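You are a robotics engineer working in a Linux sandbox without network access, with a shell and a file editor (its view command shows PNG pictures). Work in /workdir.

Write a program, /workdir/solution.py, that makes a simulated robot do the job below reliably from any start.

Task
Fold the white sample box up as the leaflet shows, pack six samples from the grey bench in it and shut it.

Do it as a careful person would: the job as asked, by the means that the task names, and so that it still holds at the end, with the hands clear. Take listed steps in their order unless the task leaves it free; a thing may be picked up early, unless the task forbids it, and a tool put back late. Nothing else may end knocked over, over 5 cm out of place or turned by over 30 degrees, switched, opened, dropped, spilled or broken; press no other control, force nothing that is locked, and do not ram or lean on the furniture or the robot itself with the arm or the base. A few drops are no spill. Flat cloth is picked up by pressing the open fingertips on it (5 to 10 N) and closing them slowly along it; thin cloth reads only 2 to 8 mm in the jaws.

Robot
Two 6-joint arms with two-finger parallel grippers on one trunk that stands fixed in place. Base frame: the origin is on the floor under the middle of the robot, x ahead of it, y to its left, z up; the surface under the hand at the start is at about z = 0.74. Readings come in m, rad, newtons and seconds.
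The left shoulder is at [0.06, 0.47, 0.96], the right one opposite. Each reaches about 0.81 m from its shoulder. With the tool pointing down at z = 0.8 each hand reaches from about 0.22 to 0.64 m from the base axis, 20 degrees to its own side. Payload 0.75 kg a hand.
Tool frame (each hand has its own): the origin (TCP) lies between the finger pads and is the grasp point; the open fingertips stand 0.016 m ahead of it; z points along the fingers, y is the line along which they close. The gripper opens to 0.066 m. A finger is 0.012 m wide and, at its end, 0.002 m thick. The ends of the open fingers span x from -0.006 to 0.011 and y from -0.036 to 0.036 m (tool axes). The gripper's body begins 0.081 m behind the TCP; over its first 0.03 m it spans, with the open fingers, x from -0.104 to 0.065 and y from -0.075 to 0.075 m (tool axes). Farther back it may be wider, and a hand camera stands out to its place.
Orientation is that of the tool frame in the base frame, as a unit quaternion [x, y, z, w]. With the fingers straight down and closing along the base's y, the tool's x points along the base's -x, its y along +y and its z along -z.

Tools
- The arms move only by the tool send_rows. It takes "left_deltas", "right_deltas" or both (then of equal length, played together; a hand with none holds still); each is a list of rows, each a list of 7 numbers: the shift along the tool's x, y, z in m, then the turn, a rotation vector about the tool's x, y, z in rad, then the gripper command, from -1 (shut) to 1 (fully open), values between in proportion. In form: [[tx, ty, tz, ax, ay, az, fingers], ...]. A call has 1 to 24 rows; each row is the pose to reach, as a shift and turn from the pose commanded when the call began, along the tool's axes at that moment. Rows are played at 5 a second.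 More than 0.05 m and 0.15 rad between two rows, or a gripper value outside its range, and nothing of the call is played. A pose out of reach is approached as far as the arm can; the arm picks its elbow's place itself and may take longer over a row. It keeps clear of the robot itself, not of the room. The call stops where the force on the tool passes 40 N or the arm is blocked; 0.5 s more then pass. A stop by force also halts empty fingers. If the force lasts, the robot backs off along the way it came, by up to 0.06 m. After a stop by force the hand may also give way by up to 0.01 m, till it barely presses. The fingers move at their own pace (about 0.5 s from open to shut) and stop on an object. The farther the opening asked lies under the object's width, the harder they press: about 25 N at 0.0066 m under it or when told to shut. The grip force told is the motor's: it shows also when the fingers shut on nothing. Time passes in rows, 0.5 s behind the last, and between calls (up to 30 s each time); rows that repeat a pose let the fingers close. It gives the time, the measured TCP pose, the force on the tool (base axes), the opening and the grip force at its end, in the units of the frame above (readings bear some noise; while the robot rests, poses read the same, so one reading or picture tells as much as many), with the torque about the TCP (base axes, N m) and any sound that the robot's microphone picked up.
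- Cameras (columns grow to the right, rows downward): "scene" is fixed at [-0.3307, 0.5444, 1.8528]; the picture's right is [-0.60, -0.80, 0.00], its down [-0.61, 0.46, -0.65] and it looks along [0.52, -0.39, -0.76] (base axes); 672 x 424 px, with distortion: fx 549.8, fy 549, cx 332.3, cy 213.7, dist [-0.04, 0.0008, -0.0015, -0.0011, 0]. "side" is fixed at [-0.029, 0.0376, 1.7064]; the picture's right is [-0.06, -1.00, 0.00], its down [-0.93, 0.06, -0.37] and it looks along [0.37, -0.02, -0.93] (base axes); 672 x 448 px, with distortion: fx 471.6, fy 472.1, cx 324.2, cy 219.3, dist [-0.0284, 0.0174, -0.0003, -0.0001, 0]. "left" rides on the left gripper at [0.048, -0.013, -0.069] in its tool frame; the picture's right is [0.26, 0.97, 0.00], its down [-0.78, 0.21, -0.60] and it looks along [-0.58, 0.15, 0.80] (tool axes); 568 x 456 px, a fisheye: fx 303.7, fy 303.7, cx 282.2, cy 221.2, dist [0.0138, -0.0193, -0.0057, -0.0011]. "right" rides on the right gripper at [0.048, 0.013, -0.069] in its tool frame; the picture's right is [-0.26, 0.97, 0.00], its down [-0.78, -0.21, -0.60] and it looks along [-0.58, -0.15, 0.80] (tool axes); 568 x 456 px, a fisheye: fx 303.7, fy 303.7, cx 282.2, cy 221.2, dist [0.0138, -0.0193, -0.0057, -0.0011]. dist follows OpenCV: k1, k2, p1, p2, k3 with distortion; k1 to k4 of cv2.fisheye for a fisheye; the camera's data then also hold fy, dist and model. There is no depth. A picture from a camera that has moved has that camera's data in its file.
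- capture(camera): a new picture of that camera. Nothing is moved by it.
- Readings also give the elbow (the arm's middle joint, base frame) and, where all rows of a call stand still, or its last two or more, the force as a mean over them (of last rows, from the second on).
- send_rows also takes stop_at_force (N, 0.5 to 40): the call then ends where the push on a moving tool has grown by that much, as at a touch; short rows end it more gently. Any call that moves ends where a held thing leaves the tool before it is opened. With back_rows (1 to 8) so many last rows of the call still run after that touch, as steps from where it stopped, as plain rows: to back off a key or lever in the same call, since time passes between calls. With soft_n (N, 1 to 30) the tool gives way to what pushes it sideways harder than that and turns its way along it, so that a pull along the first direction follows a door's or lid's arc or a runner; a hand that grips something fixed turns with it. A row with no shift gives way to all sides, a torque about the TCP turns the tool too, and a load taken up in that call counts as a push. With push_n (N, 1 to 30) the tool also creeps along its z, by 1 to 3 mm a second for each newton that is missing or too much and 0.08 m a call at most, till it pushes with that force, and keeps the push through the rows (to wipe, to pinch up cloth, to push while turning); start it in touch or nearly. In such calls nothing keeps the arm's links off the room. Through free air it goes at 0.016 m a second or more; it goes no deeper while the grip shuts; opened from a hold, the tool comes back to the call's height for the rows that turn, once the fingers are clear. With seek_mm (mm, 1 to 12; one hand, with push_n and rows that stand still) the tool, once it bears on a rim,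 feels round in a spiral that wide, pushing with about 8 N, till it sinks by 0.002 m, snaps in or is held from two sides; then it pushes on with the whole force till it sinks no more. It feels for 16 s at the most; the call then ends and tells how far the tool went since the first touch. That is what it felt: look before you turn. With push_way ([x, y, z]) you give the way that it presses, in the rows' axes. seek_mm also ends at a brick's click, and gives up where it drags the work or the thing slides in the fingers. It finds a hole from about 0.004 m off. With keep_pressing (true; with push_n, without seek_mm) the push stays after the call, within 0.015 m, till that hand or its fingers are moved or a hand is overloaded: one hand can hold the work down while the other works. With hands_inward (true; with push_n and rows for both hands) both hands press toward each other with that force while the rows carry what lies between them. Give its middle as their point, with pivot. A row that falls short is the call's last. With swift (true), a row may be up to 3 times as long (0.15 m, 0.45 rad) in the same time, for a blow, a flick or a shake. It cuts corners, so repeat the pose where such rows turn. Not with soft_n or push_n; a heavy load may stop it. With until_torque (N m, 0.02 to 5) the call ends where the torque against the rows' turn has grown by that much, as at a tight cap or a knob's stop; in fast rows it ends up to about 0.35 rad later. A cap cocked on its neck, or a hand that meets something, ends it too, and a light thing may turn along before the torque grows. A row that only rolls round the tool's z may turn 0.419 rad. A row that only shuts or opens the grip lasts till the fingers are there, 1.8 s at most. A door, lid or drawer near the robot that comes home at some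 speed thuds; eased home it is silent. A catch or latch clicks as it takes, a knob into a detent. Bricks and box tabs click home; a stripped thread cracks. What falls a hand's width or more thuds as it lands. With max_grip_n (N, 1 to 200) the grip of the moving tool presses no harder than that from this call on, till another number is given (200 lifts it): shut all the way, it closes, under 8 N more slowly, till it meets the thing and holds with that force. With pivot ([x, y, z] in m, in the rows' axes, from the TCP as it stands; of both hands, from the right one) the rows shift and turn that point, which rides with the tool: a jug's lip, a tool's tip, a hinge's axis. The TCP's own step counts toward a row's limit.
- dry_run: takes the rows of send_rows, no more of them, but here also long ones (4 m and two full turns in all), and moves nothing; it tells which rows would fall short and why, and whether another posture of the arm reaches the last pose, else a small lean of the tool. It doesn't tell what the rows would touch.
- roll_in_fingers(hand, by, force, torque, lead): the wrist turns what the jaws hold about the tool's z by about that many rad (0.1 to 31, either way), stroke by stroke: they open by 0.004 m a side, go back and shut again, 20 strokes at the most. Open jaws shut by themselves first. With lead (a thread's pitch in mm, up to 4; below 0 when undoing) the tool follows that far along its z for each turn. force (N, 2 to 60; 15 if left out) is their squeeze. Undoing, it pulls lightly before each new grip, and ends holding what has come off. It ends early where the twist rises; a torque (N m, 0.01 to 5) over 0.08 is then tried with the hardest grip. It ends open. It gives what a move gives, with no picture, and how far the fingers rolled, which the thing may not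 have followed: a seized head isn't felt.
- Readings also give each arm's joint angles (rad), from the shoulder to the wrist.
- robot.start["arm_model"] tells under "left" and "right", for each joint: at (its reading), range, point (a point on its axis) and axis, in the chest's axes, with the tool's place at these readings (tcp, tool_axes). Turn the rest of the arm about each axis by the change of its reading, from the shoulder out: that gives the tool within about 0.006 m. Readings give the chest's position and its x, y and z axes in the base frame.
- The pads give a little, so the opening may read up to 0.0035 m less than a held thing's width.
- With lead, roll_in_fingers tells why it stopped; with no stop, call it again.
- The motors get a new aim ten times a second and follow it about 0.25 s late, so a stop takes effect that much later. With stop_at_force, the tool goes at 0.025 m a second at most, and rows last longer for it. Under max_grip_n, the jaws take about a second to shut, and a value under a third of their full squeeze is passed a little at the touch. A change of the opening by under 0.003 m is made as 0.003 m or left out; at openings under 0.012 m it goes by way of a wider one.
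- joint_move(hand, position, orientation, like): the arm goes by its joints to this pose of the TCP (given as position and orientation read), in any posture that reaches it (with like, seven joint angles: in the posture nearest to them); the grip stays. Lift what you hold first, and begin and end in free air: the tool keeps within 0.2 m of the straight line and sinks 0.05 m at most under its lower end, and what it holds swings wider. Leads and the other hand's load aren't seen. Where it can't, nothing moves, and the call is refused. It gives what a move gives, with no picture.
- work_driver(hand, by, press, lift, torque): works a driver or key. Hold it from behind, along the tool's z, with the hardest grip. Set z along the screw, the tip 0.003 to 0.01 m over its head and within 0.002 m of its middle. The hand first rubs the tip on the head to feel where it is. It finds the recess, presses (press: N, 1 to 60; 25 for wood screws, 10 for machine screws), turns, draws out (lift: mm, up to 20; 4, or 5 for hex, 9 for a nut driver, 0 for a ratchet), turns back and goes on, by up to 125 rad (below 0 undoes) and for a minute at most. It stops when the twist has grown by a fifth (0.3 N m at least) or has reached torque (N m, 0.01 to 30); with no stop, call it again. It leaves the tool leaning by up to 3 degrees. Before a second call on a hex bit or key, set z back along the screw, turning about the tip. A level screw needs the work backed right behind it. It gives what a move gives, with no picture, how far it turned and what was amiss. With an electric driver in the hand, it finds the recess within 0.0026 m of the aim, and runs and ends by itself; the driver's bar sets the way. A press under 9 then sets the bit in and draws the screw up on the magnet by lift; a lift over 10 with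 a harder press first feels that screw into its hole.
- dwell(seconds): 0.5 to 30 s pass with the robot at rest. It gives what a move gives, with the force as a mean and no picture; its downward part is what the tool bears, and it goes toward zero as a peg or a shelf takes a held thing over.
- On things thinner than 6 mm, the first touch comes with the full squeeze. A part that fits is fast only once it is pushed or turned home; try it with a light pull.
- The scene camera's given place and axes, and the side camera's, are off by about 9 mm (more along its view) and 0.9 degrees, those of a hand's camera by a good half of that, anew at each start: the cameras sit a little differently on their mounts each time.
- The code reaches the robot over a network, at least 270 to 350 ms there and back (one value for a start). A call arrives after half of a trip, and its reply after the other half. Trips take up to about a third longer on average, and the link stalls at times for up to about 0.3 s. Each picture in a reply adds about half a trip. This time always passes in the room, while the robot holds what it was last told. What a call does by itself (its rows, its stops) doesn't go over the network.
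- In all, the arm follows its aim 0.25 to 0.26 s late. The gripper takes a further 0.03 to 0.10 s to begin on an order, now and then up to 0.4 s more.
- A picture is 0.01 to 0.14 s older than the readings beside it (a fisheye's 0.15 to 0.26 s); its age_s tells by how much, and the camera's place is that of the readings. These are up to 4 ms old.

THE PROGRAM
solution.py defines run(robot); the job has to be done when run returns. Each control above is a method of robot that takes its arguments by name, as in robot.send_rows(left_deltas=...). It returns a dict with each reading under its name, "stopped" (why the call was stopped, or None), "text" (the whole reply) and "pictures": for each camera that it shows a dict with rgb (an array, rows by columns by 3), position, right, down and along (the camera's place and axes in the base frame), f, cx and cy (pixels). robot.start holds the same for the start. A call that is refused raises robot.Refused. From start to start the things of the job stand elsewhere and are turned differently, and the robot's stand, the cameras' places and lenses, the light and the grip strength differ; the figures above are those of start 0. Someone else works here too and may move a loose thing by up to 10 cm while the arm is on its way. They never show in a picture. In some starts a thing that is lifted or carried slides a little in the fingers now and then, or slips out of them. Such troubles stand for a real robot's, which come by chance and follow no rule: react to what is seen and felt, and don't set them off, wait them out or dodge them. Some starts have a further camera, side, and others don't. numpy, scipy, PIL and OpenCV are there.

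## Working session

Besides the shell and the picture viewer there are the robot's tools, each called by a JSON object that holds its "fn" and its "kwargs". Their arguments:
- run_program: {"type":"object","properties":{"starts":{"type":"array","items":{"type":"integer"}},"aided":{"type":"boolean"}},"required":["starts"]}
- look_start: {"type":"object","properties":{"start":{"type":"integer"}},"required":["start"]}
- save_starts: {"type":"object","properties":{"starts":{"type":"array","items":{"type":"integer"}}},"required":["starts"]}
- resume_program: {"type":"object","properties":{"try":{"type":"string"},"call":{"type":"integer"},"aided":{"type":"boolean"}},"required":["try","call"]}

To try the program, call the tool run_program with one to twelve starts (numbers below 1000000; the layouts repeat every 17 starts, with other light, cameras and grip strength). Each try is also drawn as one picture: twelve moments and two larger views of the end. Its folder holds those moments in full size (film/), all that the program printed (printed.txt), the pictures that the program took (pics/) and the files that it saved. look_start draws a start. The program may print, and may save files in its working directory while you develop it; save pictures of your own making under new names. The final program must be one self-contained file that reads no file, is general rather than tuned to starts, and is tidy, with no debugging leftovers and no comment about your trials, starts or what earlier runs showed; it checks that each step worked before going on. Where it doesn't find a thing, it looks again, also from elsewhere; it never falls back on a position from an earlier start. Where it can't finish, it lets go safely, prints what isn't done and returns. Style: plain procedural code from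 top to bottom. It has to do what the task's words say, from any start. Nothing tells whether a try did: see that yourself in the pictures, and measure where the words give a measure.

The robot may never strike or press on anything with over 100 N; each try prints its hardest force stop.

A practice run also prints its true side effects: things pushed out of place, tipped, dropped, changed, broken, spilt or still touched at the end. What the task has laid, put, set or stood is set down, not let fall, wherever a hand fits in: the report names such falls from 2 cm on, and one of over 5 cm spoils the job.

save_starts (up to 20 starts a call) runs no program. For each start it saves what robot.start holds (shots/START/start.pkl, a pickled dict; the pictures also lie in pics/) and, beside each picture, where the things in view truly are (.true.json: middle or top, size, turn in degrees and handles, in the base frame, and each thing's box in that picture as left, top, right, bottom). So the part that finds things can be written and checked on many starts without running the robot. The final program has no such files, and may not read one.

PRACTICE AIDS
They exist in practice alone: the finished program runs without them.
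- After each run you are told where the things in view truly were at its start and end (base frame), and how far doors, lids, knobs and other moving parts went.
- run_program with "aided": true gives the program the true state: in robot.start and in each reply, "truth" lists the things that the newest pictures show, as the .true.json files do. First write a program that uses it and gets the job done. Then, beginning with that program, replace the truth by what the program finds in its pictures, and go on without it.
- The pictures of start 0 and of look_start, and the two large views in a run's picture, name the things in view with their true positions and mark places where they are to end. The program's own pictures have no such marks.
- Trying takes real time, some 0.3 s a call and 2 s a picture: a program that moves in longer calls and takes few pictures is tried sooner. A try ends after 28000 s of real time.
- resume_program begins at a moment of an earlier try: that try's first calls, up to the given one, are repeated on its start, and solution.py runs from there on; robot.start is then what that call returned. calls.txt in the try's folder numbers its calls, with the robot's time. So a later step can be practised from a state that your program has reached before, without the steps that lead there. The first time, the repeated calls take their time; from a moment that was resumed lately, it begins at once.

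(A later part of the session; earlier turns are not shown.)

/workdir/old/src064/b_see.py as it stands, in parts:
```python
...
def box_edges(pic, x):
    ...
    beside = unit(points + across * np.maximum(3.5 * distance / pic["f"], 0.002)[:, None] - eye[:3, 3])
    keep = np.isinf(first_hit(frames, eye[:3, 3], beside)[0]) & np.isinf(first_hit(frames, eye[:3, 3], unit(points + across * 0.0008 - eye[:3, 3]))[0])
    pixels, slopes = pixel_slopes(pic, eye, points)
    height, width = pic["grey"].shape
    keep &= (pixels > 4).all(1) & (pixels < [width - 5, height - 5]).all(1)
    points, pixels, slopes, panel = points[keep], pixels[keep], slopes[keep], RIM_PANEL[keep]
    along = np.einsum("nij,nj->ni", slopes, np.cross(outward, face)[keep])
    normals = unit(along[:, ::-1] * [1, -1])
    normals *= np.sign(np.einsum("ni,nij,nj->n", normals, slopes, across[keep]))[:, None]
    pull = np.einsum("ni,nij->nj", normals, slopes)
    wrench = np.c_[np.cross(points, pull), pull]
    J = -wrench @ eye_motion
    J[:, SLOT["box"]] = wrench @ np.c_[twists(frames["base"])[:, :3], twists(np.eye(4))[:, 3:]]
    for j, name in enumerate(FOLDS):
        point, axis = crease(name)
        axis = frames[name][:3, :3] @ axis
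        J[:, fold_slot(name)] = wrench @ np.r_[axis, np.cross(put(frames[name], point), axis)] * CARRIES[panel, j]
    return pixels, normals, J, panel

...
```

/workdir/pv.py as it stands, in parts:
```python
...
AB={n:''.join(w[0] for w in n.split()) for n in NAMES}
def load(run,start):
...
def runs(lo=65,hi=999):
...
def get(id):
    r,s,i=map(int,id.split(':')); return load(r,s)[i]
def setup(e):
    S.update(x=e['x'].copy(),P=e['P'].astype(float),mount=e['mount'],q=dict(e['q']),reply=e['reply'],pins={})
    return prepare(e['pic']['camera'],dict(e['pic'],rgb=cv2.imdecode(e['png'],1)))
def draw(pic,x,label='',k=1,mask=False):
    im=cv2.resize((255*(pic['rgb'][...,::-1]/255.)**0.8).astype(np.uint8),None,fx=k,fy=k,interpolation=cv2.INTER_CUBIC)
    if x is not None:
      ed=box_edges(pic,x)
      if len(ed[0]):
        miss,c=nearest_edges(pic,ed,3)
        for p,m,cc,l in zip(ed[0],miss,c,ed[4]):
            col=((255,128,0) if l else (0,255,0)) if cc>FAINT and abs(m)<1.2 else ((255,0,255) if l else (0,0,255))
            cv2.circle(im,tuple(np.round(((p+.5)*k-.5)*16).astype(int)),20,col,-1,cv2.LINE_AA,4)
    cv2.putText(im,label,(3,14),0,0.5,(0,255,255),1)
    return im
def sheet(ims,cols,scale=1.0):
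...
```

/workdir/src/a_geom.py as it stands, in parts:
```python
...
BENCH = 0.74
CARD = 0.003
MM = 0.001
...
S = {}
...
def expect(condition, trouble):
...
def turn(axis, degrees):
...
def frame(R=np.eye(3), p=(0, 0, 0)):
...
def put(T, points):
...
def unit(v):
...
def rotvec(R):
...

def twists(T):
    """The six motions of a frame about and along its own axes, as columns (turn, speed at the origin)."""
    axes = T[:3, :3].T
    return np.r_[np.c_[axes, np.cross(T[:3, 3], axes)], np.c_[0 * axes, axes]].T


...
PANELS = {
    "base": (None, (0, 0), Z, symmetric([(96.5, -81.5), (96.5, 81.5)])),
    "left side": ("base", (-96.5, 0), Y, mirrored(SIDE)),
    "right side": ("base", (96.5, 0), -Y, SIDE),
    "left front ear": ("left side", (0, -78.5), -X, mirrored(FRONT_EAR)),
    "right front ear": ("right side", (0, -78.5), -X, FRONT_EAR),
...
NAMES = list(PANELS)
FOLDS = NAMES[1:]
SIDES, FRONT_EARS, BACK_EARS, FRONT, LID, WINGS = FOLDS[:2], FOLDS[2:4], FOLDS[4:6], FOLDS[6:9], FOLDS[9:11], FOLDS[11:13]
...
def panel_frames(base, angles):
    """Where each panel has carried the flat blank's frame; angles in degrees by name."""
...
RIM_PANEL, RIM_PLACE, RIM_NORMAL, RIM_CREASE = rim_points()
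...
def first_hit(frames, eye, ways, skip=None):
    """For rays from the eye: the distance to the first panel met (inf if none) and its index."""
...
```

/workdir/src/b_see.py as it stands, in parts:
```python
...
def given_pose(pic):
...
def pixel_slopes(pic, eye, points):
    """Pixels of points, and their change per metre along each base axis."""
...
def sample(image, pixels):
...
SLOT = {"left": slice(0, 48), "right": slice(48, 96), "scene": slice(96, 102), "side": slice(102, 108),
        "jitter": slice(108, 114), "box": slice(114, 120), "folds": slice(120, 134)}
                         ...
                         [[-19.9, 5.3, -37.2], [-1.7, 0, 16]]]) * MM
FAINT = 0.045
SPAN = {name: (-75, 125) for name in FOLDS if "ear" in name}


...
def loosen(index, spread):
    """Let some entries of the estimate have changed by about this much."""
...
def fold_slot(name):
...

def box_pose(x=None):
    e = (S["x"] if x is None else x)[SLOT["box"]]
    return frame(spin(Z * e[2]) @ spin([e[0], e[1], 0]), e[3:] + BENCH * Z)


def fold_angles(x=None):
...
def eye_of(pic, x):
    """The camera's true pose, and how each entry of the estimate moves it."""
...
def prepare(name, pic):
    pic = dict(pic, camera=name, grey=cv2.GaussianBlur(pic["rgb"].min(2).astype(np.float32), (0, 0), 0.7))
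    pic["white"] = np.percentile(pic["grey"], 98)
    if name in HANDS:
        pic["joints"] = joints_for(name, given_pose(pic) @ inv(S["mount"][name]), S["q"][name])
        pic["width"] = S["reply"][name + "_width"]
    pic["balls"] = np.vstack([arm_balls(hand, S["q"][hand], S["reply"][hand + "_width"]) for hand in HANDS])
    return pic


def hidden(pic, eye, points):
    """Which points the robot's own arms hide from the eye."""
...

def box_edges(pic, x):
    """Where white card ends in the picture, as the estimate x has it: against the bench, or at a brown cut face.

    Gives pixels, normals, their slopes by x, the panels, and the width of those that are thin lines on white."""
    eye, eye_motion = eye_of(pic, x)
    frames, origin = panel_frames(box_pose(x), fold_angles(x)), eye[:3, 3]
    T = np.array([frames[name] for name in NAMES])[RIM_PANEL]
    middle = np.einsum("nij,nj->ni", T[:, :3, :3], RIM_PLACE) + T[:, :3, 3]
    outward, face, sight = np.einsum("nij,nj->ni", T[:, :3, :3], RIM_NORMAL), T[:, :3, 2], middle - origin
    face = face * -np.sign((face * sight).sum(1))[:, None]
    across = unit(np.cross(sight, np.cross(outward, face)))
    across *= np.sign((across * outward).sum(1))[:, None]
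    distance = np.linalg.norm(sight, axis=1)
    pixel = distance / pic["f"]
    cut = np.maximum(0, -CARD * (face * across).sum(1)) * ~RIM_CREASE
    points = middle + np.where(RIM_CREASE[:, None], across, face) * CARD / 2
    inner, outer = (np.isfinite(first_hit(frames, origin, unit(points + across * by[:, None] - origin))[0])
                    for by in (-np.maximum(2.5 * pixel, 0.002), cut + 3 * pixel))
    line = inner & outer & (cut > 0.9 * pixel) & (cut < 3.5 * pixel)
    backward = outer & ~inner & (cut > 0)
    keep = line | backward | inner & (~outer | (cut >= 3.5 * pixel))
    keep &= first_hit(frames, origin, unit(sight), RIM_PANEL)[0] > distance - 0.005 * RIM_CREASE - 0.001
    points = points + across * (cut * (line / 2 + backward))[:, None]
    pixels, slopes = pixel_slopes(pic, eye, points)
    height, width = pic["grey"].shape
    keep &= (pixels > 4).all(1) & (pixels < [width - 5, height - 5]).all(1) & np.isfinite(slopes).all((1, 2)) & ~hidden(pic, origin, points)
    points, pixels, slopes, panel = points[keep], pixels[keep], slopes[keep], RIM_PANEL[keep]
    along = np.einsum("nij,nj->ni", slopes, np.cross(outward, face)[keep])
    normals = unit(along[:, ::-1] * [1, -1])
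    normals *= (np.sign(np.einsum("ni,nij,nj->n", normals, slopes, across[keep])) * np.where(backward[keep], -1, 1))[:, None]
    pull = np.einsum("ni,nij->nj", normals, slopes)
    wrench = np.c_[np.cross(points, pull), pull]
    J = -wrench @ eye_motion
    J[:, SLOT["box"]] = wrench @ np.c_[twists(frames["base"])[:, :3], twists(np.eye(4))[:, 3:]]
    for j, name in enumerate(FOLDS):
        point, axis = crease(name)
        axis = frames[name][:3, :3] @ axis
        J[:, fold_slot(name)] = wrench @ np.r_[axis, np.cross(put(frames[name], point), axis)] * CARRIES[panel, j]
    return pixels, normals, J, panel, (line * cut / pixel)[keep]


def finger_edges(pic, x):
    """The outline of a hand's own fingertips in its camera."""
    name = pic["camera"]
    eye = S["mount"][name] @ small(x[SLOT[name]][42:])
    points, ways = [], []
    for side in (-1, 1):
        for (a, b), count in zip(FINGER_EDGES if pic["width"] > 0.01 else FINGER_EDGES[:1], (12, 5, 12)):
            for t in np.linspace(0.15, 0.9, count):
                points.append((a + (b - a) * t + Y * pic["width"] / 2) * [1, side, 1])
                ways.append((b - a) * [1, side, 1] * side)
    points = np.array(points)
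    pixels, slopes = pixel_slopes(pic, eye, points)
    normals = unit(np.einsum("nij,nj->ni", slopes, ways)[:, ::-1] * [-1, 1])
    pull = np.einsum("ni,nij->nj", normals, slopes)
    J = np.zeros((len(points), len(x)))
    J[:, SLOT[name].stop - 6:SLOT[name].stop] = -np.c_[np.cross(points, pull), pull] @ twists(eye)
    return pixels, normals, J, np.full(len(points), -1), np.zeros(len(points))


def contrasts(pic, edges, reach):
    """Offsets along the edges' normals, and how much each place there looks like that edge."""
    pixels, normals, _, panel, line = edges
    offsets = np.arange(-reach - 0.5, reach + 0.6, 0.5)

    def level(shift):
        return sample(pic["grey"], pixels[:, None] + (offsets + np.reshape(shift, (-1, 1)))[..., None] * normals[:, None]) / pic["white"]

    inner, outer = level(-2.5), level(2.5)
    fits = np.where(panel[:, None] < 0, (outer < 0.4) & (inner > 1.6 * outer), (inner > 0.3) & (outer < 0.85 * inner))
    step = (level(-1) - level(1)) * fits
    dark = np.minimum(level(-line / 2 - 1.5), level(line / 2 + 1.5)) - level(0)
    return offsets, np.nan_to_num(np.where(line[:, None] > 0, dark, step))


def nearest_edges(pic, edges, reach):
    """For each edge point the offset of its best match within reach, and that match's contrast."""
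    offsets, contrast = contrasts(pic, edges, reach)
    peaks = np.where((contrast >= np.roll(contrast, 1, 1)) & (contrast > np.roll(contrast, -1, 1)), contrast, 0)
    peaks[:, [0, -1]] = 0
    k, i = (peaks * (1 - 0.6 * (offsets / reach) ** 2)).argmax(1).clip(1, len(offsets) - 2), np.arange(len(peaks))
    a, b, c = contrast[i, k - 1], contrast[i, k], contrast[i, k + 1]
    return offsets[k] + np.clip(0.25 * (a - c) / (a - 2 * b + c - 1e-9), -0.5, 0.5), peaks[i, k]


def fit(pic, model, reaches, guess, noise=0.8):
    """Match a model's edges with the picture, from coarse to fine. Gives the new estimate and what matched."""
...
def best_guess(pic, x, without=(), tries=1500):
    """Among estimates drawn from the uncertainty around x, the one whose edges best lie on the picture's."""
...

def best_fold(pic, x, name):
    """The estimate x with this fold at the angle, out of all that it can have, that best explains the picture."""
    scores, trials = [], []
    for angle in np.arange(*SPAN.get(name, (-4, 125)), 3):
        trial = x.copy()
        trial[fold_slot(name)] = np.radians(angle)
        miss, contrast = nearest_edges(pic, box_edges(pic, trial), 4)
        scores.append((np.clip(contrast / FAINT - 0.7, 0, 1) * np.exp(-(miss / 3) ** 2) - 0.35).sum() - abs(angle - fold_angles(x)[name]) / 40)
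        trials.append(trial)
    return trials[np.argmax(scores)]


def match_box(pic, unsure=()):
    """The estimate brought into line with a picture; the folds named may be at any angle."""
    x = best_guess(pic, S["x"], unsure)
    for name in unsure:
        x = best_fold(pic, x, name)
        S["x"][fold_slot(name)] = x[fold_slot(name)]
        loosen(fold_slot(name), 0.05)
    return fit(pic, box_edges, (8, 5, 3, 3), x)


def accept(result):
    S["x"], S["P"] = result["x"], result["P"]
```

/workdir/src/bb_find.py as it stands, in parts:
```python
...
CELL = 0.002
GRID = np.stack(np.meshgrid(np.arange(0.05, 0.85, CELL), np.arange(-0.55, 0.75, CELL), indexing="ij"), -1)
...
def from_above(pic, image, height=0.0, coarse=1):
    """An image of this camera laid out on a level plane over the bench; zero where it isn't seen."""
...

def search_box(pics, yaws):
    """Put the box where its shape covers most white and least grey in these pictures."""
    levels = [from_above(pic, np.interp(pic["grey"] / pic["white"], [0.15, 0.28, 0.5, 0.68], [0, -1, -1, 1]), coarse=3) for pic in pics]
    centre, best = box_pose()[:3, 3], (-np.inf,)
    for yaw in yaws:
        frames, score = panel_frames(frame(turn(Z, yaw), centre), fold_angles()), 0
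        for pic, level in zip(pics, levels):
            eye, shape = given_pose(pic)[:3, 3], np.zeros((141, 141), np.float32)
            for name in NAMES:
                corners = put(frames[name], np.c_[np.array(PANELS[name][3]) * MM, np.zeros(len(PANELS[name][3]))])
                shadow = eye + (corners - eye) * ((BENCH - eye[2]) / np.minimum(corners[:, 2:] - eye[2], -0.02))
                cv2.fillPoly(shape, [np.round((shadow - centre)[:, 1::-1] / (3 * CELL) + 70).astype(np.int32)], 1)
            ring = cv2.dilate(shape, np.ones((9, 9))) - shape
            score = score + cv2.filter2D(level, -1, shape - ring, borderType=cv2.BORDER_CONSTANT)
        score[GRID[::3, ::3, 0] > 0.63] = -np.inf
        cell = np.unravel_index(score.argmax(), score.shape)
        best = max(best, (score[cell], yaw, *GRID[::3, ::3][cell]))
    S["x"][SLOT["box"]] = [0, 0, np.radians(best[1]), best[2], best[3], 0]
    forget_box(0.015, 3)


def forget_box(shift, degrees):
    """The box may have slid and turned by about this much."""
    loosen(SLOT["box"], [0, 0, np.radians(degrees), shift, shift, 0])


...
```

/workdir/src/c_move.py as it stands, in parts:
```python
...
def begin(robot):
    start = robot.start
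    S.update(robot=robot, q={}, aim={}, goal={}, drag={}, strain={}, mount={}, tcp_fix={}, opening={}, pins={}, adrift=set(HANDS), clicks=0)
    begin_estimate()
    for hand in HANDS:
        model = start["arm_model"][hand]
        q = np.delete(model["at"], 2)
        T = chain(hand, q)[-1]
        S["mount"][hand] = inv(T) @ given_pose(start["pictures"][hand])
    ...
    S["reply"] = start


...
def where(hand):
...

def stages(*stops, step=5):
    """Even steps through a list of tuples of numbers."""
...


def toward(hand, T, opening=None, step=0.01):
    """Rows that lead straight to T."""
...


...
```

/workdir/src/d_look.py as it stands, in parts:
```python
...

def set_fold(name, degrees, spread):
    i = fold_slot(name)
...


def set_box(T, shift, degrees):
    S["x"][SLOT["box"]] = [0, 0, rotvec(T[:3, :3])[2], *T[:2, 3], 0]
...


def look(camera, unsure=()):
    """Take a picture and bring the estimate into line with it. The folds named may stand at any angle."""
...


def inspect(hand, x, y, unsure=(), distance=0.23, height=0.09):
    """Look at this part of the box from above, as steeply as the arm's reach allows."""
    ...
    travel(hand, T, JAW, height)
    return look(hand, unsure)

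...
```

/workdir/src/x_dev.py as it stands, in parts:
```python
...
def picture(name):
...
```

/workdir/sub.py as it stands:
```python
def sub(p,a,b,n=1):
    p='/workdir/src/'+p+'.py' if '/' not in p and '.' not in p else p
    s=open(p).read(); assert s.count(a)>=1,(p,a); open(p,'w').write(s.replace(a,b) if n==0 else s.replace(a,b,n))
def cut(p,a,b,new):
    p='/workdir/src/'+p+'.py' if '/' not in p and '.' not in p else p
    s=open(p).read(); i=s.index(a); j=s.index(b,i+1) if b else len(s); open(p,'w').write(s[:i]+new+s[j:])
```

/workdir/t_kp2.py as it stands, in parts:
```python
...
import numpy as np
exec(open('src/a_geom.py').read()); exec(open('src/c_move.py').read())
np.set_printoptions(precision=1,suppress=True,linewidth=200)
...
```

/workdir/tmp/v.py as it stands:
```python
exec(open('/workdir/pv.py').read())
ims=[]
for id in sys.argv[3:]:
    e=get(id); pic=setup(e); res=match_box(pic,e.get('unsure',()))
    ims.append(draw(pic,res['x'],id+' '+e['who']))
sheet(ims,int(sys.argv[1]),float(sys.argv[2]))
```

```bash
cd /workdir; cp -r src old/src_070; python3 - <<'E'
from sub import *
sub('b_see','FAINT = 0.045\nSPAN = {name: (-75, 125) for name in FOLDS if "ear" in name}\n','FAINT = 0.07\n')
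sub('b_see','''    pic["white"] = np.percentile(pic["grey"], 98)
''','''    pic["white"], pic["shade"] = np.percentile(pic["grey"], 98), np.log(pic["grey"] + 12)
''')
cut('b_see','def box_edges','    pixels, slopes = pixel_slopes(pic, eye, points)\n    height','''def box_edges(pic, x):
    """Where the card's white faces end in the picture, as the estimate x has it.

    Gives pixels, normals, their slopes by x, the panels, and how many pixels farther out the brown cut face ends.
    That last is NaN where lit card lies before the bench, so that nothing beyond it can be brighter."""
    eye, eye_motion = eye_of(pic, x)
    frames, origin = panel_frames(box_pose(x), fold_angles(x)), eye[:3, 3]
    T = np.array([frames[name] for name in NAMES])[RIM_PANEL]
    middle = np.einsum("nij,nj->ni", T[:, :3, :3], RIM_PLACE) + T[:, :3, 3]
    outward, face, sight = np.einsum("nij,nj->ni", T[:, :3, :3], RIM_NORMAL), T[:, :3, 2], middle - origin
    face = face * -np.sign((face * sight).sum(1))[:, None]
    across = unit(np.cross(sight, np.cross(outward, face)))
    across *= np.sign((across * outward).sum(1))[:, None]
    distance = np.linalg.norm(sight, axis=1)
    pixel = distance / pic["f"]
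    cut = np.maximum(0, -CARD * (face * across).sum(1)) * ~RIM_CREASE
    points = middle + np.where(RIM_CREASE[:, None], across, face) * CARD / 2
    behind = first_hit(frames, origin, unit(points + across * (cut + 2.5 * pixel)[:, None] - origin))[0] - distance
    keep = (behind > 0.012) | (behind > -0.006) & (cut > 0.9 * pixel)
    keep &= first_hit(frames, origin, unit(sight), RIM_PANEL)[0] > distance - 0.005 * RIM_CREASE - 0.001
    cut[np.isinf(behind) & (face[:, 2] > 0.75) & (unit(sight)[:, 2] < -0.4)] = np.nan
''')
sub('b_see','''    normals *= (np.sign(np.einsum("ni,nij,nj->n", normals, slopes, across[keep])) * np.where(backward[keep], -1, 1))[:, None]
    pull = np.einsum("ni,nij->nj", normals, slopes)
''','''    normals *= np.sign(np.einsum("ni,nij,nj->n", normals, slopes, across[keep]))[:, None]
    pull = np.einsum("ni,nij->nj", normals, slopes)
''')
sub('b_see','return pixels, normals, J, panel, (line * cut / pixel)[keep]','return pixels, normals, J, panel, cut[keep] * (pull * across[keep]).sum(1)')
sub('b_see','np.full(len(points), -1), np.zeros(len(points))','np.full(len(points), -1), np.full(len(points), np.nan)')
cut('b_see','def contrasts','def nearest_edges','''def contrasts(pic, edges, reach):
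    """Offsets along the edges' normals, and for each how much the picture darkens there or brightens beyond the cut face."""
    pixels, normals, _, _, cut = edges
    offsets = np.arange(-reach - 0.5, reach + 0.6, 0.5)

    def shade(shift):
        return sample(pic["shade"], pixels[:, None] + (offsets + np.reshape(shift, (-1, 1)))[..., None] * normals[:, None])

    return offsets, np.fmax(shade(-1) - shade(1), 0) + np.fmax(shade(cut + 1) - shade(cut - 1), 0)


''')
cut('b_see','def best_fold','def accept','''def best_fold(pic, x, name):
    """The estimate x with this fold at the angle, out of all that it may have, that best explains the picture."""
    scores, trials = [], []
    for angle in np.arange(*S["doubts"][name], 2.5):
        trial = x.copy()
        trial[fold_slot(name)] = np.radians(angle)
        miss, contrast = nearest_edges(pic, box_edges(pic, trial), 4)
        scores.append((np.clip(contrast / FAINT - 0.7, 0, 1) * np.exp(-(miss / 3) ** 2) - 0.35).sum() - abs(angle - fold_angles(x)[name]) / 15)
        trials.append(trial)
    return trials[np.argmax(scores)]


def match_box(pic, unsure=()):
    """The estimate brought into line with a picture; the folds named may be anywhere in their doubts."""
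    x = best_guess(pic, S["x"], unsure)
    for name in unsure:
        x = best_fold(pic, x, name)
        S["x"][fold_slot(name)] = x[fold_slot(name)]
        loosen(fold_slot(name), 0.05)
    return fit(pic, box_edges, (8, 5, 3, 3), x)


''')
s=open('pv.py').read()
s=s.replace("pins={})","pins={},doubts=e.get('doubts') or {n:DOUBT(n,e) for n in e.get('unsure',())})")
s=s.replace("def setup(e):","""def DOUBT(n,e):
    a=np.degrees(e['x'][fold_slot(n)])
    if e['who'].startswith(('run','carry')): return (-50 if 'ear' in n else 0,100)
    return (-45 if 'ear' in n else 0,a+14)
def setup(e):""")
s=s.replace("((255,128,0) if l else (0,255,0))","((255,128,0) if l==l else (0,255,0))").replace("((255,0,255) if l else (0,0,255))","((255,0,255) if l==l else (0,0,255))")
open('pv.py','w').write(s)
E
python3 tmp/v.py 3 0.9 70:0:4 70:0:29 70:0:39 70:0:75 70:0:76 70:0:77
```

```text
(no output)
```

View /workdir/tmp/a.png

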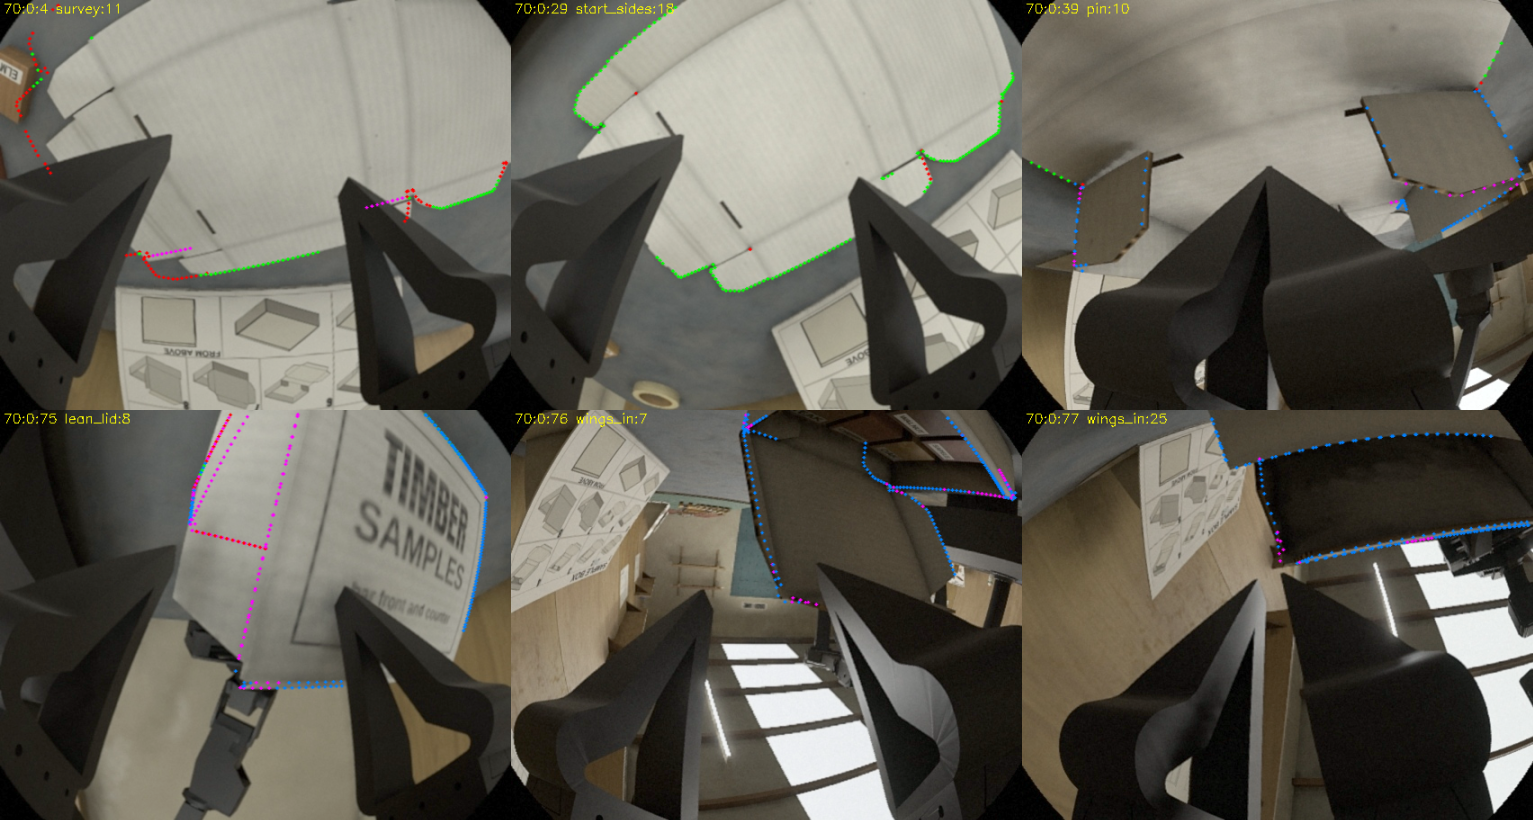

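```bash
cd /workdir; cat > tmp/l.py <<'E'
# python3 tmp/l.py FIRST_RUN [who-prefix]: re-match logged looks
exec(open('/workdir/pv.py').read())
from multiprocessing import Pool
import os
cv2.setNumThreads(1)
def one(rs):
    out=[]
    for e in load(*rs):
        if not e.get('look') or e['who'].startswith(('run','carry')) or len(sys.argv)>2 and not e['who'].startswith(tuple(sys.argv[2:])): continue
        pic=setup(e); x0=S['x'].copy(); res=match_box(pic,e['unsure']); g=res['good']; f=fold_angles(res['x'])
        wrong={n:a for n,a in e['folds'].items() if abs(f[n]-a)>(4 if n in SIDES+LID+FRONT[:1] else 8)}
        out.append((e['pic']['camera'][0]+':'+e['who'].split(':')[0],e['id'],g.sum(),len(g),' '.join(f'{AB[n]}{f[n]:.0f}/{a:.0f}' for n,a in wrong.items()),np.linalg.norm((res['x']-x0)[117:119])*1000))
    return out
R=sum(Pool(2).map(one,runs(int(sys.argv[1]))),[])
for w in dict.fromkeys(r[0] for r in R):
    Q=[r for r in R if r[0]==w]; fr=[r[2]/max(1,r[3]) for r in Q]
    print(f"{w:18} n{len(Q):3} pts {np.median([r[3] for r in Q]):3.0f} good {np.median(fr):.2f} ", '; '.join(f'{r[1]} {r[2]}/{r[3]} {r[4]}' for r,f in zip(Q,fr) if r[4] or f<0.55)[:260])
E
export OMP_NUM_THREADS=1 OPENBLAS_NUM_THREADS=1; time python3 tmp/l.py 67
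```

```text
l:survey           n 40 pts 157 good 0.94  70:0:4 55/144 
r:survey           n 30 pts 226 good 0.86  
l:shift_box        n 27 pts 184 good 0.96  
r:pin              n 33 pts  85 good 0.72  67:13:42 103/223 ; 67:2:32 95/205 ; 67:5:35 120/237 ; 67:9:38 103/227 ; 70:0:30 109/228 ; 70:1:29 125/237 ; 70:6:38 119/220 
l:rub_up           n 10 pts 132 good 0.89  67:13:37 28/124 
l:start_sides      n 17 pts 159 good 0.96  67:13:38 119/153 ls9/13; 67:2:28 162/170 ls8/12
l:pin              n 27 pts  57 good 0.75  67:13:47 58/122 ; 67:13:61 31/62 fw11/52 rfe77/87; 67:9:43 62/140 ; 67:9:57 28/63 fw12/52; 69:13:2 44/57 ls86/90; 70:0:35 67/131 ; 70:1:34 64/140 ; 70:6:43 47/114 
r:rub_up           n  7 pts 235 good 0.68  
l:press_over       n 14 pts 120 good 0.93  
l:fold_sides       n  7 pts 227 good 0.89  
r:sweep_ear        n 14 pts 228 good 0.79  
r:fold_front_ears  n  7 pts 209 good 0.86  
l:start_front      n  9 pts 151 good 0.79  
r:fold_front       n  9 pts 220 good 0.77  
r:roll_front       n 13 pts 143 good 0.79  67:13:62 60/81 wt0/27; 67:9:58 76/80 rfe78/87; 67:9:65 87/95 fw51/46
l:sweep_ear        n 10 pts 144 good 0.90  
l:fold_back_ears   n  5 pts 205 good 0.93  
r:grip_front       n  5 pts 100 good 0.72  
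l:inspect_lid      n 20 pts 320 good 0.74  
l:bend_in_air      n 15 pts 378 good 0.72  
r:pack             n 39 pts 196 good 0.80  
r:put_in           n 31 pts  57 good 0.87  67:5:72 30/55 
l:lean_lid         n  4 pts 212 good 0.69  70:0:75 149/287 llw116/48; 70:6:83 111/238 llw115/48
r:wings_in         n  8 pts 175 good 0.87  
r:shut             n  4 pts 191 good 0.89  
real	0m31.951s
user	0m56.059s
sys	0m0.905s
```

```bash
cd /workdir; python3 tmp/v.py 3 0.9 70:0:30 70:0:35 70:0:28 70:0:51 70:0:54 70:0:48
```

```text
(no output)
```

View /workdir/tmp/a.png

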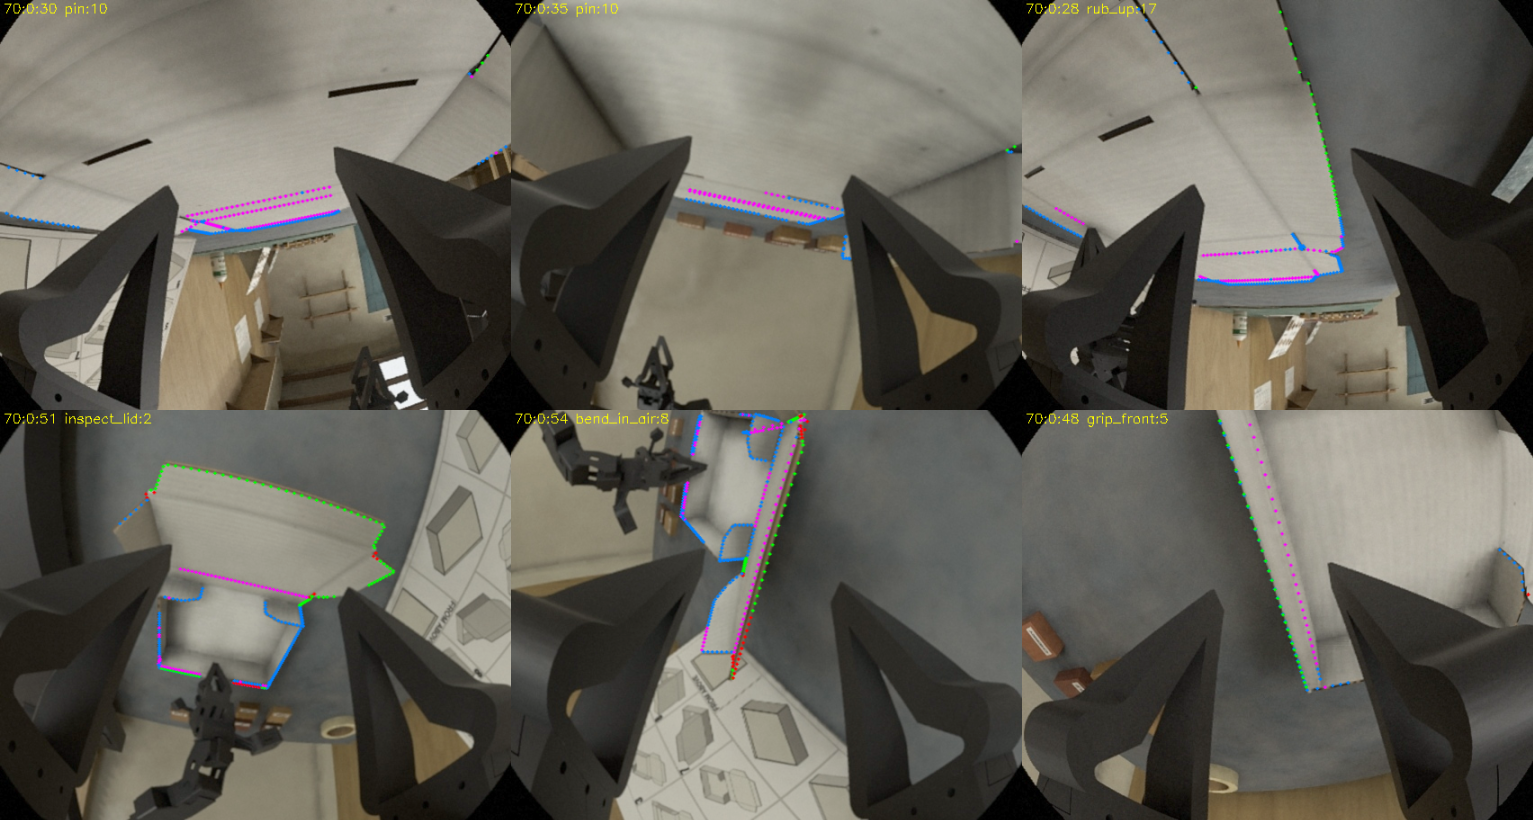

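```bash
cd /workdir; python3 - <<'E'
from sub import *
sub('b_see','''    keep = (behind > 0.012) | (behind > -0.006) & (cut > 0.9 * pixel)
''','''    keep = np.isinf(behind) | ~RIM_CREASE & (behind > np.where(cut > 0.9 * pixel, -0.006, 0.012))
''')
sub('b_see','''    keep &= (pixels > 4).all(1) & (pixels < [width - 5, height - 5]).all(1) & np.isfinite(slopes).all((1, 2)) & ~hidden(pic, origin, points)
    points, pixels, slopes, panel = points[keep], pixels[keep], slopes[keep], RIM_PANEL[keep]
    along = np.einsum("nij,nj->ni", slopes, np.cross(outward, face)[keep])
    normals = unit(along[:, ::-1] * [1, -1])
''','''    along = np.nan_to_num(np.einsum("nij,nj->ni", slopes, np.cross(outward, face)))
    keep &= np.arange(len(keep)) * 0.618 % 1 < np.linalg.norm(along, axis=1) * 0.005 / 3
    keep &= (pixels > 4).all(1) & (pixels < [width - 5, height - 5]).all(1) & ~hidden(pic, origin, points)
    points, pixels, slopes, panel = points[keep], pixels[keep], slopes[keep], RIM_PANEL[keep]
    normals = unit(along[keep, ::-1] * [1, -1])
''')
cut('b_see','def best_fold','def accept','''def best_folds(pic, x, names, stops):
    """The estimate x with these folds at the place, along a path of angles, that best explains the picture."""
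    slots, scores, trials = [fold_slot(name) for name in names], [], []
    for angles in np.radians([stops[0]] + stages(*stops, step=2.5)):
        trial = x.copy()
        trial[slots] = angles
        miss, contrast = nearest_edges(pic, box_edges(pic, trial), 4)
        scores.append((np.clip(contrast / FAINT - 0.7, 0, 1) * np.exp(-(miss / 3) ** 2) - 0.35).sum() - 4 * abs(angles - x[slots]).max())
        trials.append(trial)
    return trials[np.argmax(scores)]


def match_box(pic, doubts):
    """The estimate brought into line with a picture. Folds in doubt, {names: path of angles}, may be anywhere on their path."""
    x = best_guess(pic, S["x"], sum(doubts, ()))
    for names, stops in doubts.items():
        x = best_folds(pic, x, names, stops)
        for name in names:
            set_fold(name, fold_angles(x)[name], 4)
    if doubts:
        x = best_guess(pic, x)
    return fit(pic, box_edges, (8, 5, 3, 3), x)


''')
s=open('src/d_look.py').read(); i=s.index('def set_fold'); j=s.index('def set_box'); fn=s[i:j]
sub('d_look',fn,'')
sub('b_see','def box_pose(',fn+'def box_pose(')
s=open('src/c_move.py').read(); i=s.index('def stages'); j=s.index('def toward'); fn=s[i:j]
sub('c_move',fn,'')
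sub('a_geom','def twists(',fn+'def twists(')
sub('c_move','pins={}, adrift','pins={}, doubts={}, adrift')
cut('d_look','def look(','def inspect','''def doubt(names, *stops):
    """What is done next may leave these folds anywhere along this path of angles."""
    S["doubts"][tuple(names)] = [np.atleast_1d(stop) for stop in stops]


def look(camera, doubts=()):
    """Take a picture and bring the estimate into line with it."""
    pic = picture(camera)
    result = match_box(pic, dict(doubts))
    good = result["good"]
    if good.sum() >= 20 and good.mean() > 0.5:
        accept(result)
    else:
        expect(len(good) < 60, "the box is not as I expected it")
    return pic


def check_folds(camera):
    """Look, and settle the folds that are in doubt."""
    pic = look(camera, S["doubts"])
    S["doubts"] = {}
    return pic


''')
sub('d_look','def inspect(hand, x, y, unsure=(), distance','def inspect(hand, x, y, distance')
sub('d_look','return look(hand, unsure)','return check_folds(hand)')
s=open('pv.py').read()
s=s[:s.index('def DOUBT')]+'''def DOUBT(e):
    if 'doubts' in e: return e['doubts']
    u=e.get('unsure',()); d={}; f=fold_angles(e['x'])
    if 'wall top' in u: return {tuple(FRONT):np.array([(0,0,0),(12,0,0),(15,20,5),(25,40,12),(50,50,40),(90,80,100)])}
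    if e['who'].startswith('fold_sides'): return {(s,s[:-4]+'front ear',s[:-4]+'back ear'):np.array([(10,0,0),(72,0,0),(94,-43,-43),(100,-43,-43)]) for s in SIDES}
    if e['who'].startswith('fold_front:'): return {('front wall',):np.array([(0,),(20,)])}
    if e['who'].startswith('shut'): return {tuple(LID+WINGS+['lid flap']):np.array([(33,0,48,48,56),(50,25,48,48,56),(52,55,50,50,56),(90,50,88,88,56),(90,80,88,88,70),(90,92,88,88,88)]),**{(n,):np.array([(40,),(88,)]) for n in WINGS+['lid flap']}}
    return {(n,):np.array([(-45,),(100,)] if 'ear' in n else [(0,),(48,)] if n in SIDES+LID else [(0,),(70,)]) for n in u}
'''+s[s.index('def setup'):]
s=s.replace("doubts=e.get('doubts') or {n:DOUBT(n,e) for n in e.get('unsure',())}","doubts=DOUBT(e)")
open('pv.py','w').write(s)
sub('tmp/l.py',"match_box(pic,e['unsure'])","match_box(pic,S['doubts'])")
sub('tmp/v.py',"match_box(pic,e.get('unsure',()))","match_box(pic,S['doubts'])")
sub('tmp/l.py'," or e['who'].startswith(('run','carry'))","")
sub('tmp/l.py',"f<0.55","f<0.6")
E
export OMP_NUM_THREADS=1 OPENBLAS_NUM_THREADS=1; time python3 tmp/l.py 67
```

```text
l:survey           n 40 pts 156 good 0.94  70:0:4 55/144 
r:survey           n 30 pts 175 good 0.96  
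l:shift_box        n 27 pts 182 good 0.96  
r:pin              n 33 pts  77 good 0.83  
l:rub_up           n 10 pts 126 good 0.89  67:13:37 28/121 ls3/7
l:start_sides      n 17 pts 159 good 0.95  67:13:38 116/153 ls9/13
l:run              n 15 pts 242 good 0.97  67:13:60 171/227 iw54/72 rs86/90; 67:13:67 201/226 iw33/70 wt48/36; 67:5:92 46/271 ; 67:5:106 55/292 ; 67:9:56 222/269 lfe79/87 wt52/44 rs85/90
l:pin              n 27 pts  53 good 0.87  67:13:61 31/62 fw11/52 rfe77/87; 67:9:57 28/63 fw12/52; 69:13:2 44/57 ls86/90
r:rub_up           n  7 pts 146 good 0.93  
l:press_over       n 14 pts 116 good 0.93  
l:fold_sides       n  7 pts 211 good 0.91  
r:sweep_ear        n 14 pts 165 good 0.85  
r:fold_front_ears  n  7 pts 195 good 0.89  
l:start_front      n  9 pts 129 good 0.86  
r:fold_front       n  9 pts 204 good 0.79  
r:roll_front       n 13 pts  86 good 0.86  67:13:62 57/73 wt0/27; 67:9:58 71/75 rfe78/87; 67:9:65 82/90 fw51/46
l:sweep_ear        n 10 pts 130 good 0.89  
l:fold_back_ears   n  5 pts 197 good 0.92  
r:grip_front       n  5 pts  71 good 0.98  
l:inspect_lid      n 20 pts 266 good 0.80  
l:bend_in_air      n 15 pts 278 good 0.79  
r:pack             n 39 pts 184 good 0.87  
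r:put_in           n 31 pts  57 good 0.86  67:5:72 30/55 
l:lean_lid         n  4 pts 192 good 0.73  70:0:75 147/269 llw116/48; 70:6:83 119/210 llw115/48
r:wings_in         n  8 pts 127 good 0.85  
r:shut             n  4 pts 187 good 0.91  67:2:88 158/185 llw67/88 lf64/88; 70:0:78 171/185 lf69/88; 70:1:80 192/204 llw69/88 lf66/88; 70:6:86 169/189 llw66/88 lf62/88
real	0m44.539s
user	1m16.926s
sys	0m0.988s
```

```bash
cd /workdir; python3 - <<'E'
from sub import *
sub('b_see','''def best_folds(pic, x, names, stops):
    """The estimate x with these folds at the place, along a path of angles, that best explains the picture."""''','''def best_folds(pic, x, names, choices):
    """The estimate x with these folds at that choice of angles which best explains the picture."""''')
sub('b_see','np.radians([stops[0]] + stages(*stops, step=2.5))','np.radians(choices)')
sub('b_see','''Folds in doubt, {names: path of angles}, may be anywhere on their path.''','''The doubts tell what angles some folds may have, {names: choices}.''')
sub('b_see','''    for names, stops in doubts.items():
        x = best_folds(pic, x, names, stops)''','''    for names, choices in doubts.items():
        x = best_folds(pic, x, names, choices)''')
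cut('d_look','def doubt(','def look(','''def doubt(names, choices):
    """What is done next may leave these folds at any of these angles."""
    S["doubts"][tuple(names)] = list(choices)


''')
s=open('pv.py').read()
s=s.replace("def DOUBT(e):\n    if 'doubts' in e: return e['doubts']\n","def DOUBT(e):\n    return e['doubts'] if 'doubts' in e else {k:[v[0]]+stages(*v,step=2.5) for k,v in DOUBT0(e).items()}\ndef DOUBT0(e):\n").replace("(50,50,40),(90,80,100)","(50,50,40),(50,40,70),(52,55,75),(90,80,100)").replace(",**{(n,):np.array([(40,),(88,)]) for n in WINGS+['lid flap']}","")
open('pv.py','w').write(s)
E
grep -n -B8 -A6 "rub_up:17" runs/067_start13/trace.txt | sed -n 16,50p | cut -c1-170; python3 - <<'E'
exec(open('/workdir/pv.py').read())
ims=[]
for id in ('67:13:37','67:13:38'):
    e=get(id); pic=setup(e); ims.append(draw(pic,S['x'],id+' prior')); print(np.sqrt(np.diag(S['P']))[114:122]*1000, S['x'][116:119]*1000, e['base']['centre'],e['base']['yaw'],e['folds'])
    if id.endswith('7'): r=match_box(pic,S['doubts']); ims.append(draw(pic,r['x'],'after'))
sheet(ims,3,0.8)
E
```

```text
--
54-289 #147 look left start_sides:9 err -1,-1,0.2  0.8s
55-289 start_sides SETBACK the near side stayed flat
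56-294 #148 let_go:5  |l -10,-3,201 lag 0,1,-0 w66.0 g0 F-11,12,-3
57-296 #149 let_go:5  |r -90,-497,240 lag -3,0,-0 w20.0 g0 F2,2,0
58-305 #160 look left run:3 err -1,-1,0.1  0.8s
59-305 == start_sides 1
60-315 #164 look right pin:10 err -0,-1,0.1  0.1s
61-318 #165 pin:11 box 415,118,0 t6 ls=7 |r -98,11,5 lag -5,1,-1 w0.0 g25 F5,10,21
62:322 #168 look left rub_up:17 FAILED err 1,0,0.1  FIX 0.1s
63-325 #169 rub_up:19 box 416,118,0 t3 ls=5 |l 117,59,8 lag -0,-1,-0 w56.0 g0 F3,-2,3
64-331 #173 rub_up:22 box 416,117,0 t1 |l 116,61,3 lag -2,1,0 w55.8 g0 F0,-0,7
65-332 #174 rub_up:23 box 415,117,0 t1 |l 117,61,3 lag -1,1,0 w49.3 g4 F15,-5,4
66-334 #175 rub_up:25  |l 117,61,3 lag -1,1,-0 w49.0 g3 F19,-8,22
67-337 #176 rub_up:26 box 411,118,1 t16 ls=16 bw=4 |l 109,62,59 lag -2,2,1 w46.5 g3 F17,-7,-2
68-340 #177 rub_up:28 box 388,117,0 t44 ls=43 bw=10 rs=3 |l 55,62,154 lag -1,2,-1 w43.2 g3 F12,-5,1
69-342 #178 rub_up:29 box 414,117,1 t4 ls=6 bw=0 rs=0 |l 118,62,13 lag 1,2,2 w43.2 g3 F-7,8,2
70-344 #179 rub_up:31 box 414,117,1 t5 |l 119,57,34 lag 1,-3,3 w66.0 g0 F15,-9,-4
71-346 #180 unpin:3 box 415,118,1 ls=13 |r -97,13,23 lag -4,2,-3 w0.0 g26 F5,9,-6
72-356 #184 look left start_sides:9 err -1,-1,-0.3 ls8/13 FIX 0.7s
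73-362 #187 look left pin:10 err -0,-0,-0.5  0.1s
74-366 #188 pin:11  |l 93,21,5 lag -0,1,-1 w0.0 g26 F-1,-2,22
75:370 #191 look right rub_up:17 err -0,-0,-0.5  0.1s
76-372 #192 rub_up:19  |r -118,-58,10 lag -1,-2,-1 w56.0 g0 F-4,-8,4
77-378 #196 rub_up:22  |r -117,-57,4 lag -0,-1,-1 w56.0 g0 F-1,-5,3
78-380 #197 rub_up:23  |r -114,-57,5 lag 2,-1,-0 w47.5 g3 F-6,-3,1
79-383 #198 rub_up:26 box 417,118,1 t10 ls=39 bw=3 rs=10 |r -106,-57,62 lag 3,-1,-2 w29.0 g2 F-2,5,-5
80-385 #199 rub_up:28 box 438,118,2 t42 bw=13 rs=42 |r -50,-58,165 lag 2,-2,-2 w2.7 g22 F-11,-10,-1
81-388 #200 rub_up:29 box 413,117,2 ls=75 bw=0 rs=8 |r -102,-55,23 lag 14,1,10 w4.7 g4 F-1,1,8
[ 0.1  0.1  4.9  1.1  1.2  0.1 35.1  7.1] [  1.4 415.6 118.4] [0.415, 0.118, 0.751] 0.0 {'left front ear': 0.0, 'left side': 6.7, 'left back ear': 0.8, 'front wall': 1.1, 'back wall': 1.2, 'right side': 0.3, 'right back ear': 0.0, 'right lid wing': 0.1}
[ 0.1  0.1 17.9  2.1  2.1  0.1 87.3 10.5] [  8.6 415.1 118.1] [0.415, 0.118, 0.742] 1.0 {'left front ear': 0.0, 'left side': 13.4, 'inner wall': -0.0, 'left back ear': 0.9, 'wall top': -0.0, 'front wall': 0.9, 'back wall': 0.0, 'right side': 0.3}
```

View /workdir/tmp/a.png

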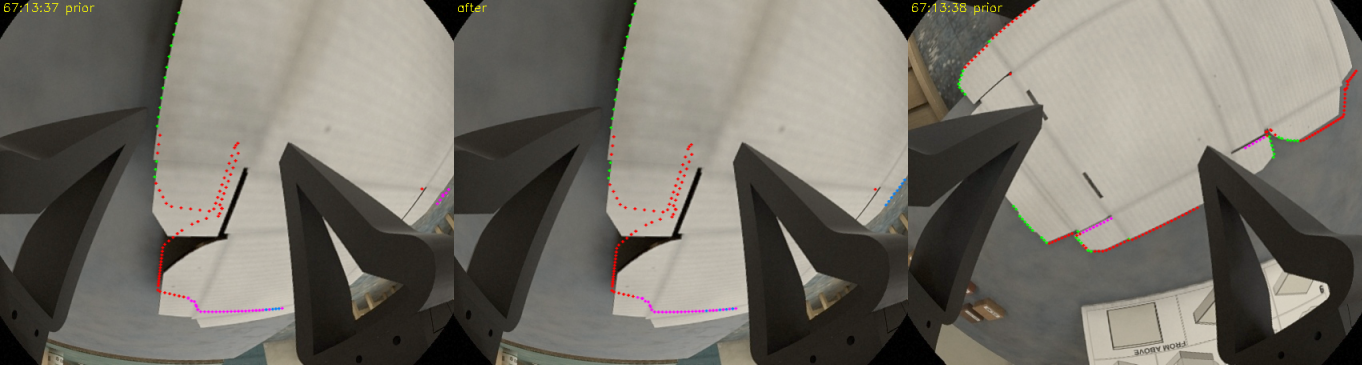

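```bash
cd /workdir; python3 - <<'E'
from sub import *
sub('d_look','expect(len(good) < 60, "the box','expect(len(good) < 60 or S["pins"], "the box')
cut('bb_find','def search_box','def forget_box','''def search_box(pics, reach, turned):
    """Put the box where its shape covers most card and least bench, within so many m and degrees of where it was."""
    grid, levels = GRID[::3, ::3], []
    for pic in pics:
        level = from_above(pic, np.interp(pic["grey"] / pic["white"], [0.15, 0.28, 0.5, 0.68], [0, -1, -1, 1]), coarse=3)
        points = np.c_[grid.reshape(-1, 2), np.full(level.size, BENCH)]
        levels.append(level * ~hidden(pic, given_pose(pic)[:3, 3], points).reshape(level.shape))
    centre, best = box_pose()[:3, 3], (-np.inf,)
    for yaw in np.degrees(rotvec(box_pose()[:3, :3])[2]) + np.arange(-turned, turned + 1, 4):
        frames, score = panel_frames(frame(turn(Z, yaw), centre), fold_angles()), 0
        for pic, level in zip(pics, levels):
            eye, shape = given_pose(pic)[:3, 3], np.zeros((141, 141), np.float32)
            for name in NAMES:
                corners = put(frames[name], np.c_[np.array(PANELS[name][3]) * MM, np.zeros(len(PANELS[name][3]))])
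                shadow = eye + (corners - eye) * ((BENCH - eye[2]) / np.minimum(corners[:, 2:] - eye[2], -0.02))
                cv2.fillPoly(shape, [np.round((shadow - centre)[:, 1::-1] / (3 * CELL) + 70).astype(np.int32)], 1)
            ring = cv2.dilate(shape, np.ones((9, 9))) - shape
            score = score + cv2.filter2D(level, -1, shape - ring, borderType=cv2.BORDER_CONSTANT)
        score[(grid[..., 0] > 0.63) | (np.linalg.norm(grid - centre[:2], axis=2) > reach)] = -np.inf
        cell = np.unravel_index(score.argmax(), score.shape)
        best = max(best, (score[cell], yaw, *grid[cell]))
    S["x"][SLOT["box"]] = [0, 0, np.radians(best[1]), best[2], best[3], 0]
    forget_box(0.018, 4)


''')
E
cat > tmp/r.py <<'E'
exec(open('/workdir/pv.py').read())
from multiprocessing import Pool
cv2.setNumThreads(1)
def one(rs):
    out=[]; rng=np.random.default_rng(rs[1]); seen={}
    for e in load(*rs):
        w=e['who'].split(':')[0]
        if not e.get('look') or w not in ('shift_box','start_sides','fold_sides','fold_front_ears','fold_front','fold_back_ears','inspect_lid','pack','shut','run') : continue
        seen[w]=seen.get(w,0)+1
        if seen[w]%3!=1 and w!='run': continue
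        pic=setup(e); b=e['base']; ref=np.r_[np.radians(b['yaw']),b['centre'][:2]]
        S['x'][116:119]=ref+rng.uniform(-1,1,3)*[0.25,0.06,0.06]
        try:
            search_box([pic],0.13,24); d0=(S['x'][116:119]-ref)*[57.3,1000,1000]
            res=match_box(pic,S['doubts']); d=(res['x'][116:119]-ref)*[57.3,1000,1000]
        except Exception as x: print(e['id'],x); continue
        out.append((w,e['id'],d0,d,res['good'].mean()))
    return out
R=sum(Pool(2).map(one,runs(67)),[])
for w in dict.fromkeys(r[0] for r in R):
    Q=[r for r in R if r[0]==w]
    print(f"{w:16} n{len(Q)} coarse",np.median([abs(r[2]) for r in Q],0),'; '.join(f"{r[1]} {r[2].round()} {r[3].round()} {r[4]:.2f}" for r in Q if (abs(r[3])>[2.5,10,10]).any() or r[4]<0.6)[:300])
E
export OMP_NUM_THREADS=1 OPENBLAS_NUM_THREADS=1; time python3 tmp/r.py
```

```text
shift_box        n11 coarse [1.2 1.  3. ] 
start_sides      n7 coarse [1. 2. 2.] 
run              n15 coarse [1.1 2.  3. ] 67:5:92 [  30. -127.   76.] [  30. -127.   76.] nan; 67:5:106 [ -24. -151.   40.] [ -24. -151.   40.] nan
fold_sides       n7 coarse [1.7 1.  4. ] 
fold_front_ears  n7 coarse [2.1 8.  3. ] 
fold_front       n9 coarse [1.5 5.  2. ] 
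fold_back_ears   n5 coarse [1.7 5.  3. ] 
inspect_lid      n10 coarse [ 2.2  5.5 24. ] 67:5:54 [ 5.  7. 66.] [-0.  2. 66.] 0.41
pack             n15 coarse [18.5 60.  12. ] 67:2:58 [-21.  11.  29.] [-8. -4. 13.] 0.19; 67:2:72 [-18.  64.  10.] [-13.  17.  12.] 0.09; 67:2:81 [-33.  61. 118.] [-25.  50. 158.] 0.22; 67:5:61 [-18.  66.  -8.] [-19.  33.  15.] 0.15; 67:5:70 [-26.  39.   3.] [-21.  14. -10.] 0.13; 67:5:79 [-15.  71.  -8.] [-20.  37.  -6.] 0.14; 70:0:56 [-10.  
shut             n4 coarse [1.2 1.5 8.5] /workdir/tmp/r.py:17: RuntimeWarning: Mean of empty slice.
  out.append((w,e['id'],d0,d,res['good'].mean()))
numpy/_core/_methods.py:144: RuntimeWarning: invalid value encountered in scalar divide
  ret = ret.dtype.type(ret / rcount)

real	0m25.610s
user	0m43.457s
sys	0m2.299s
```

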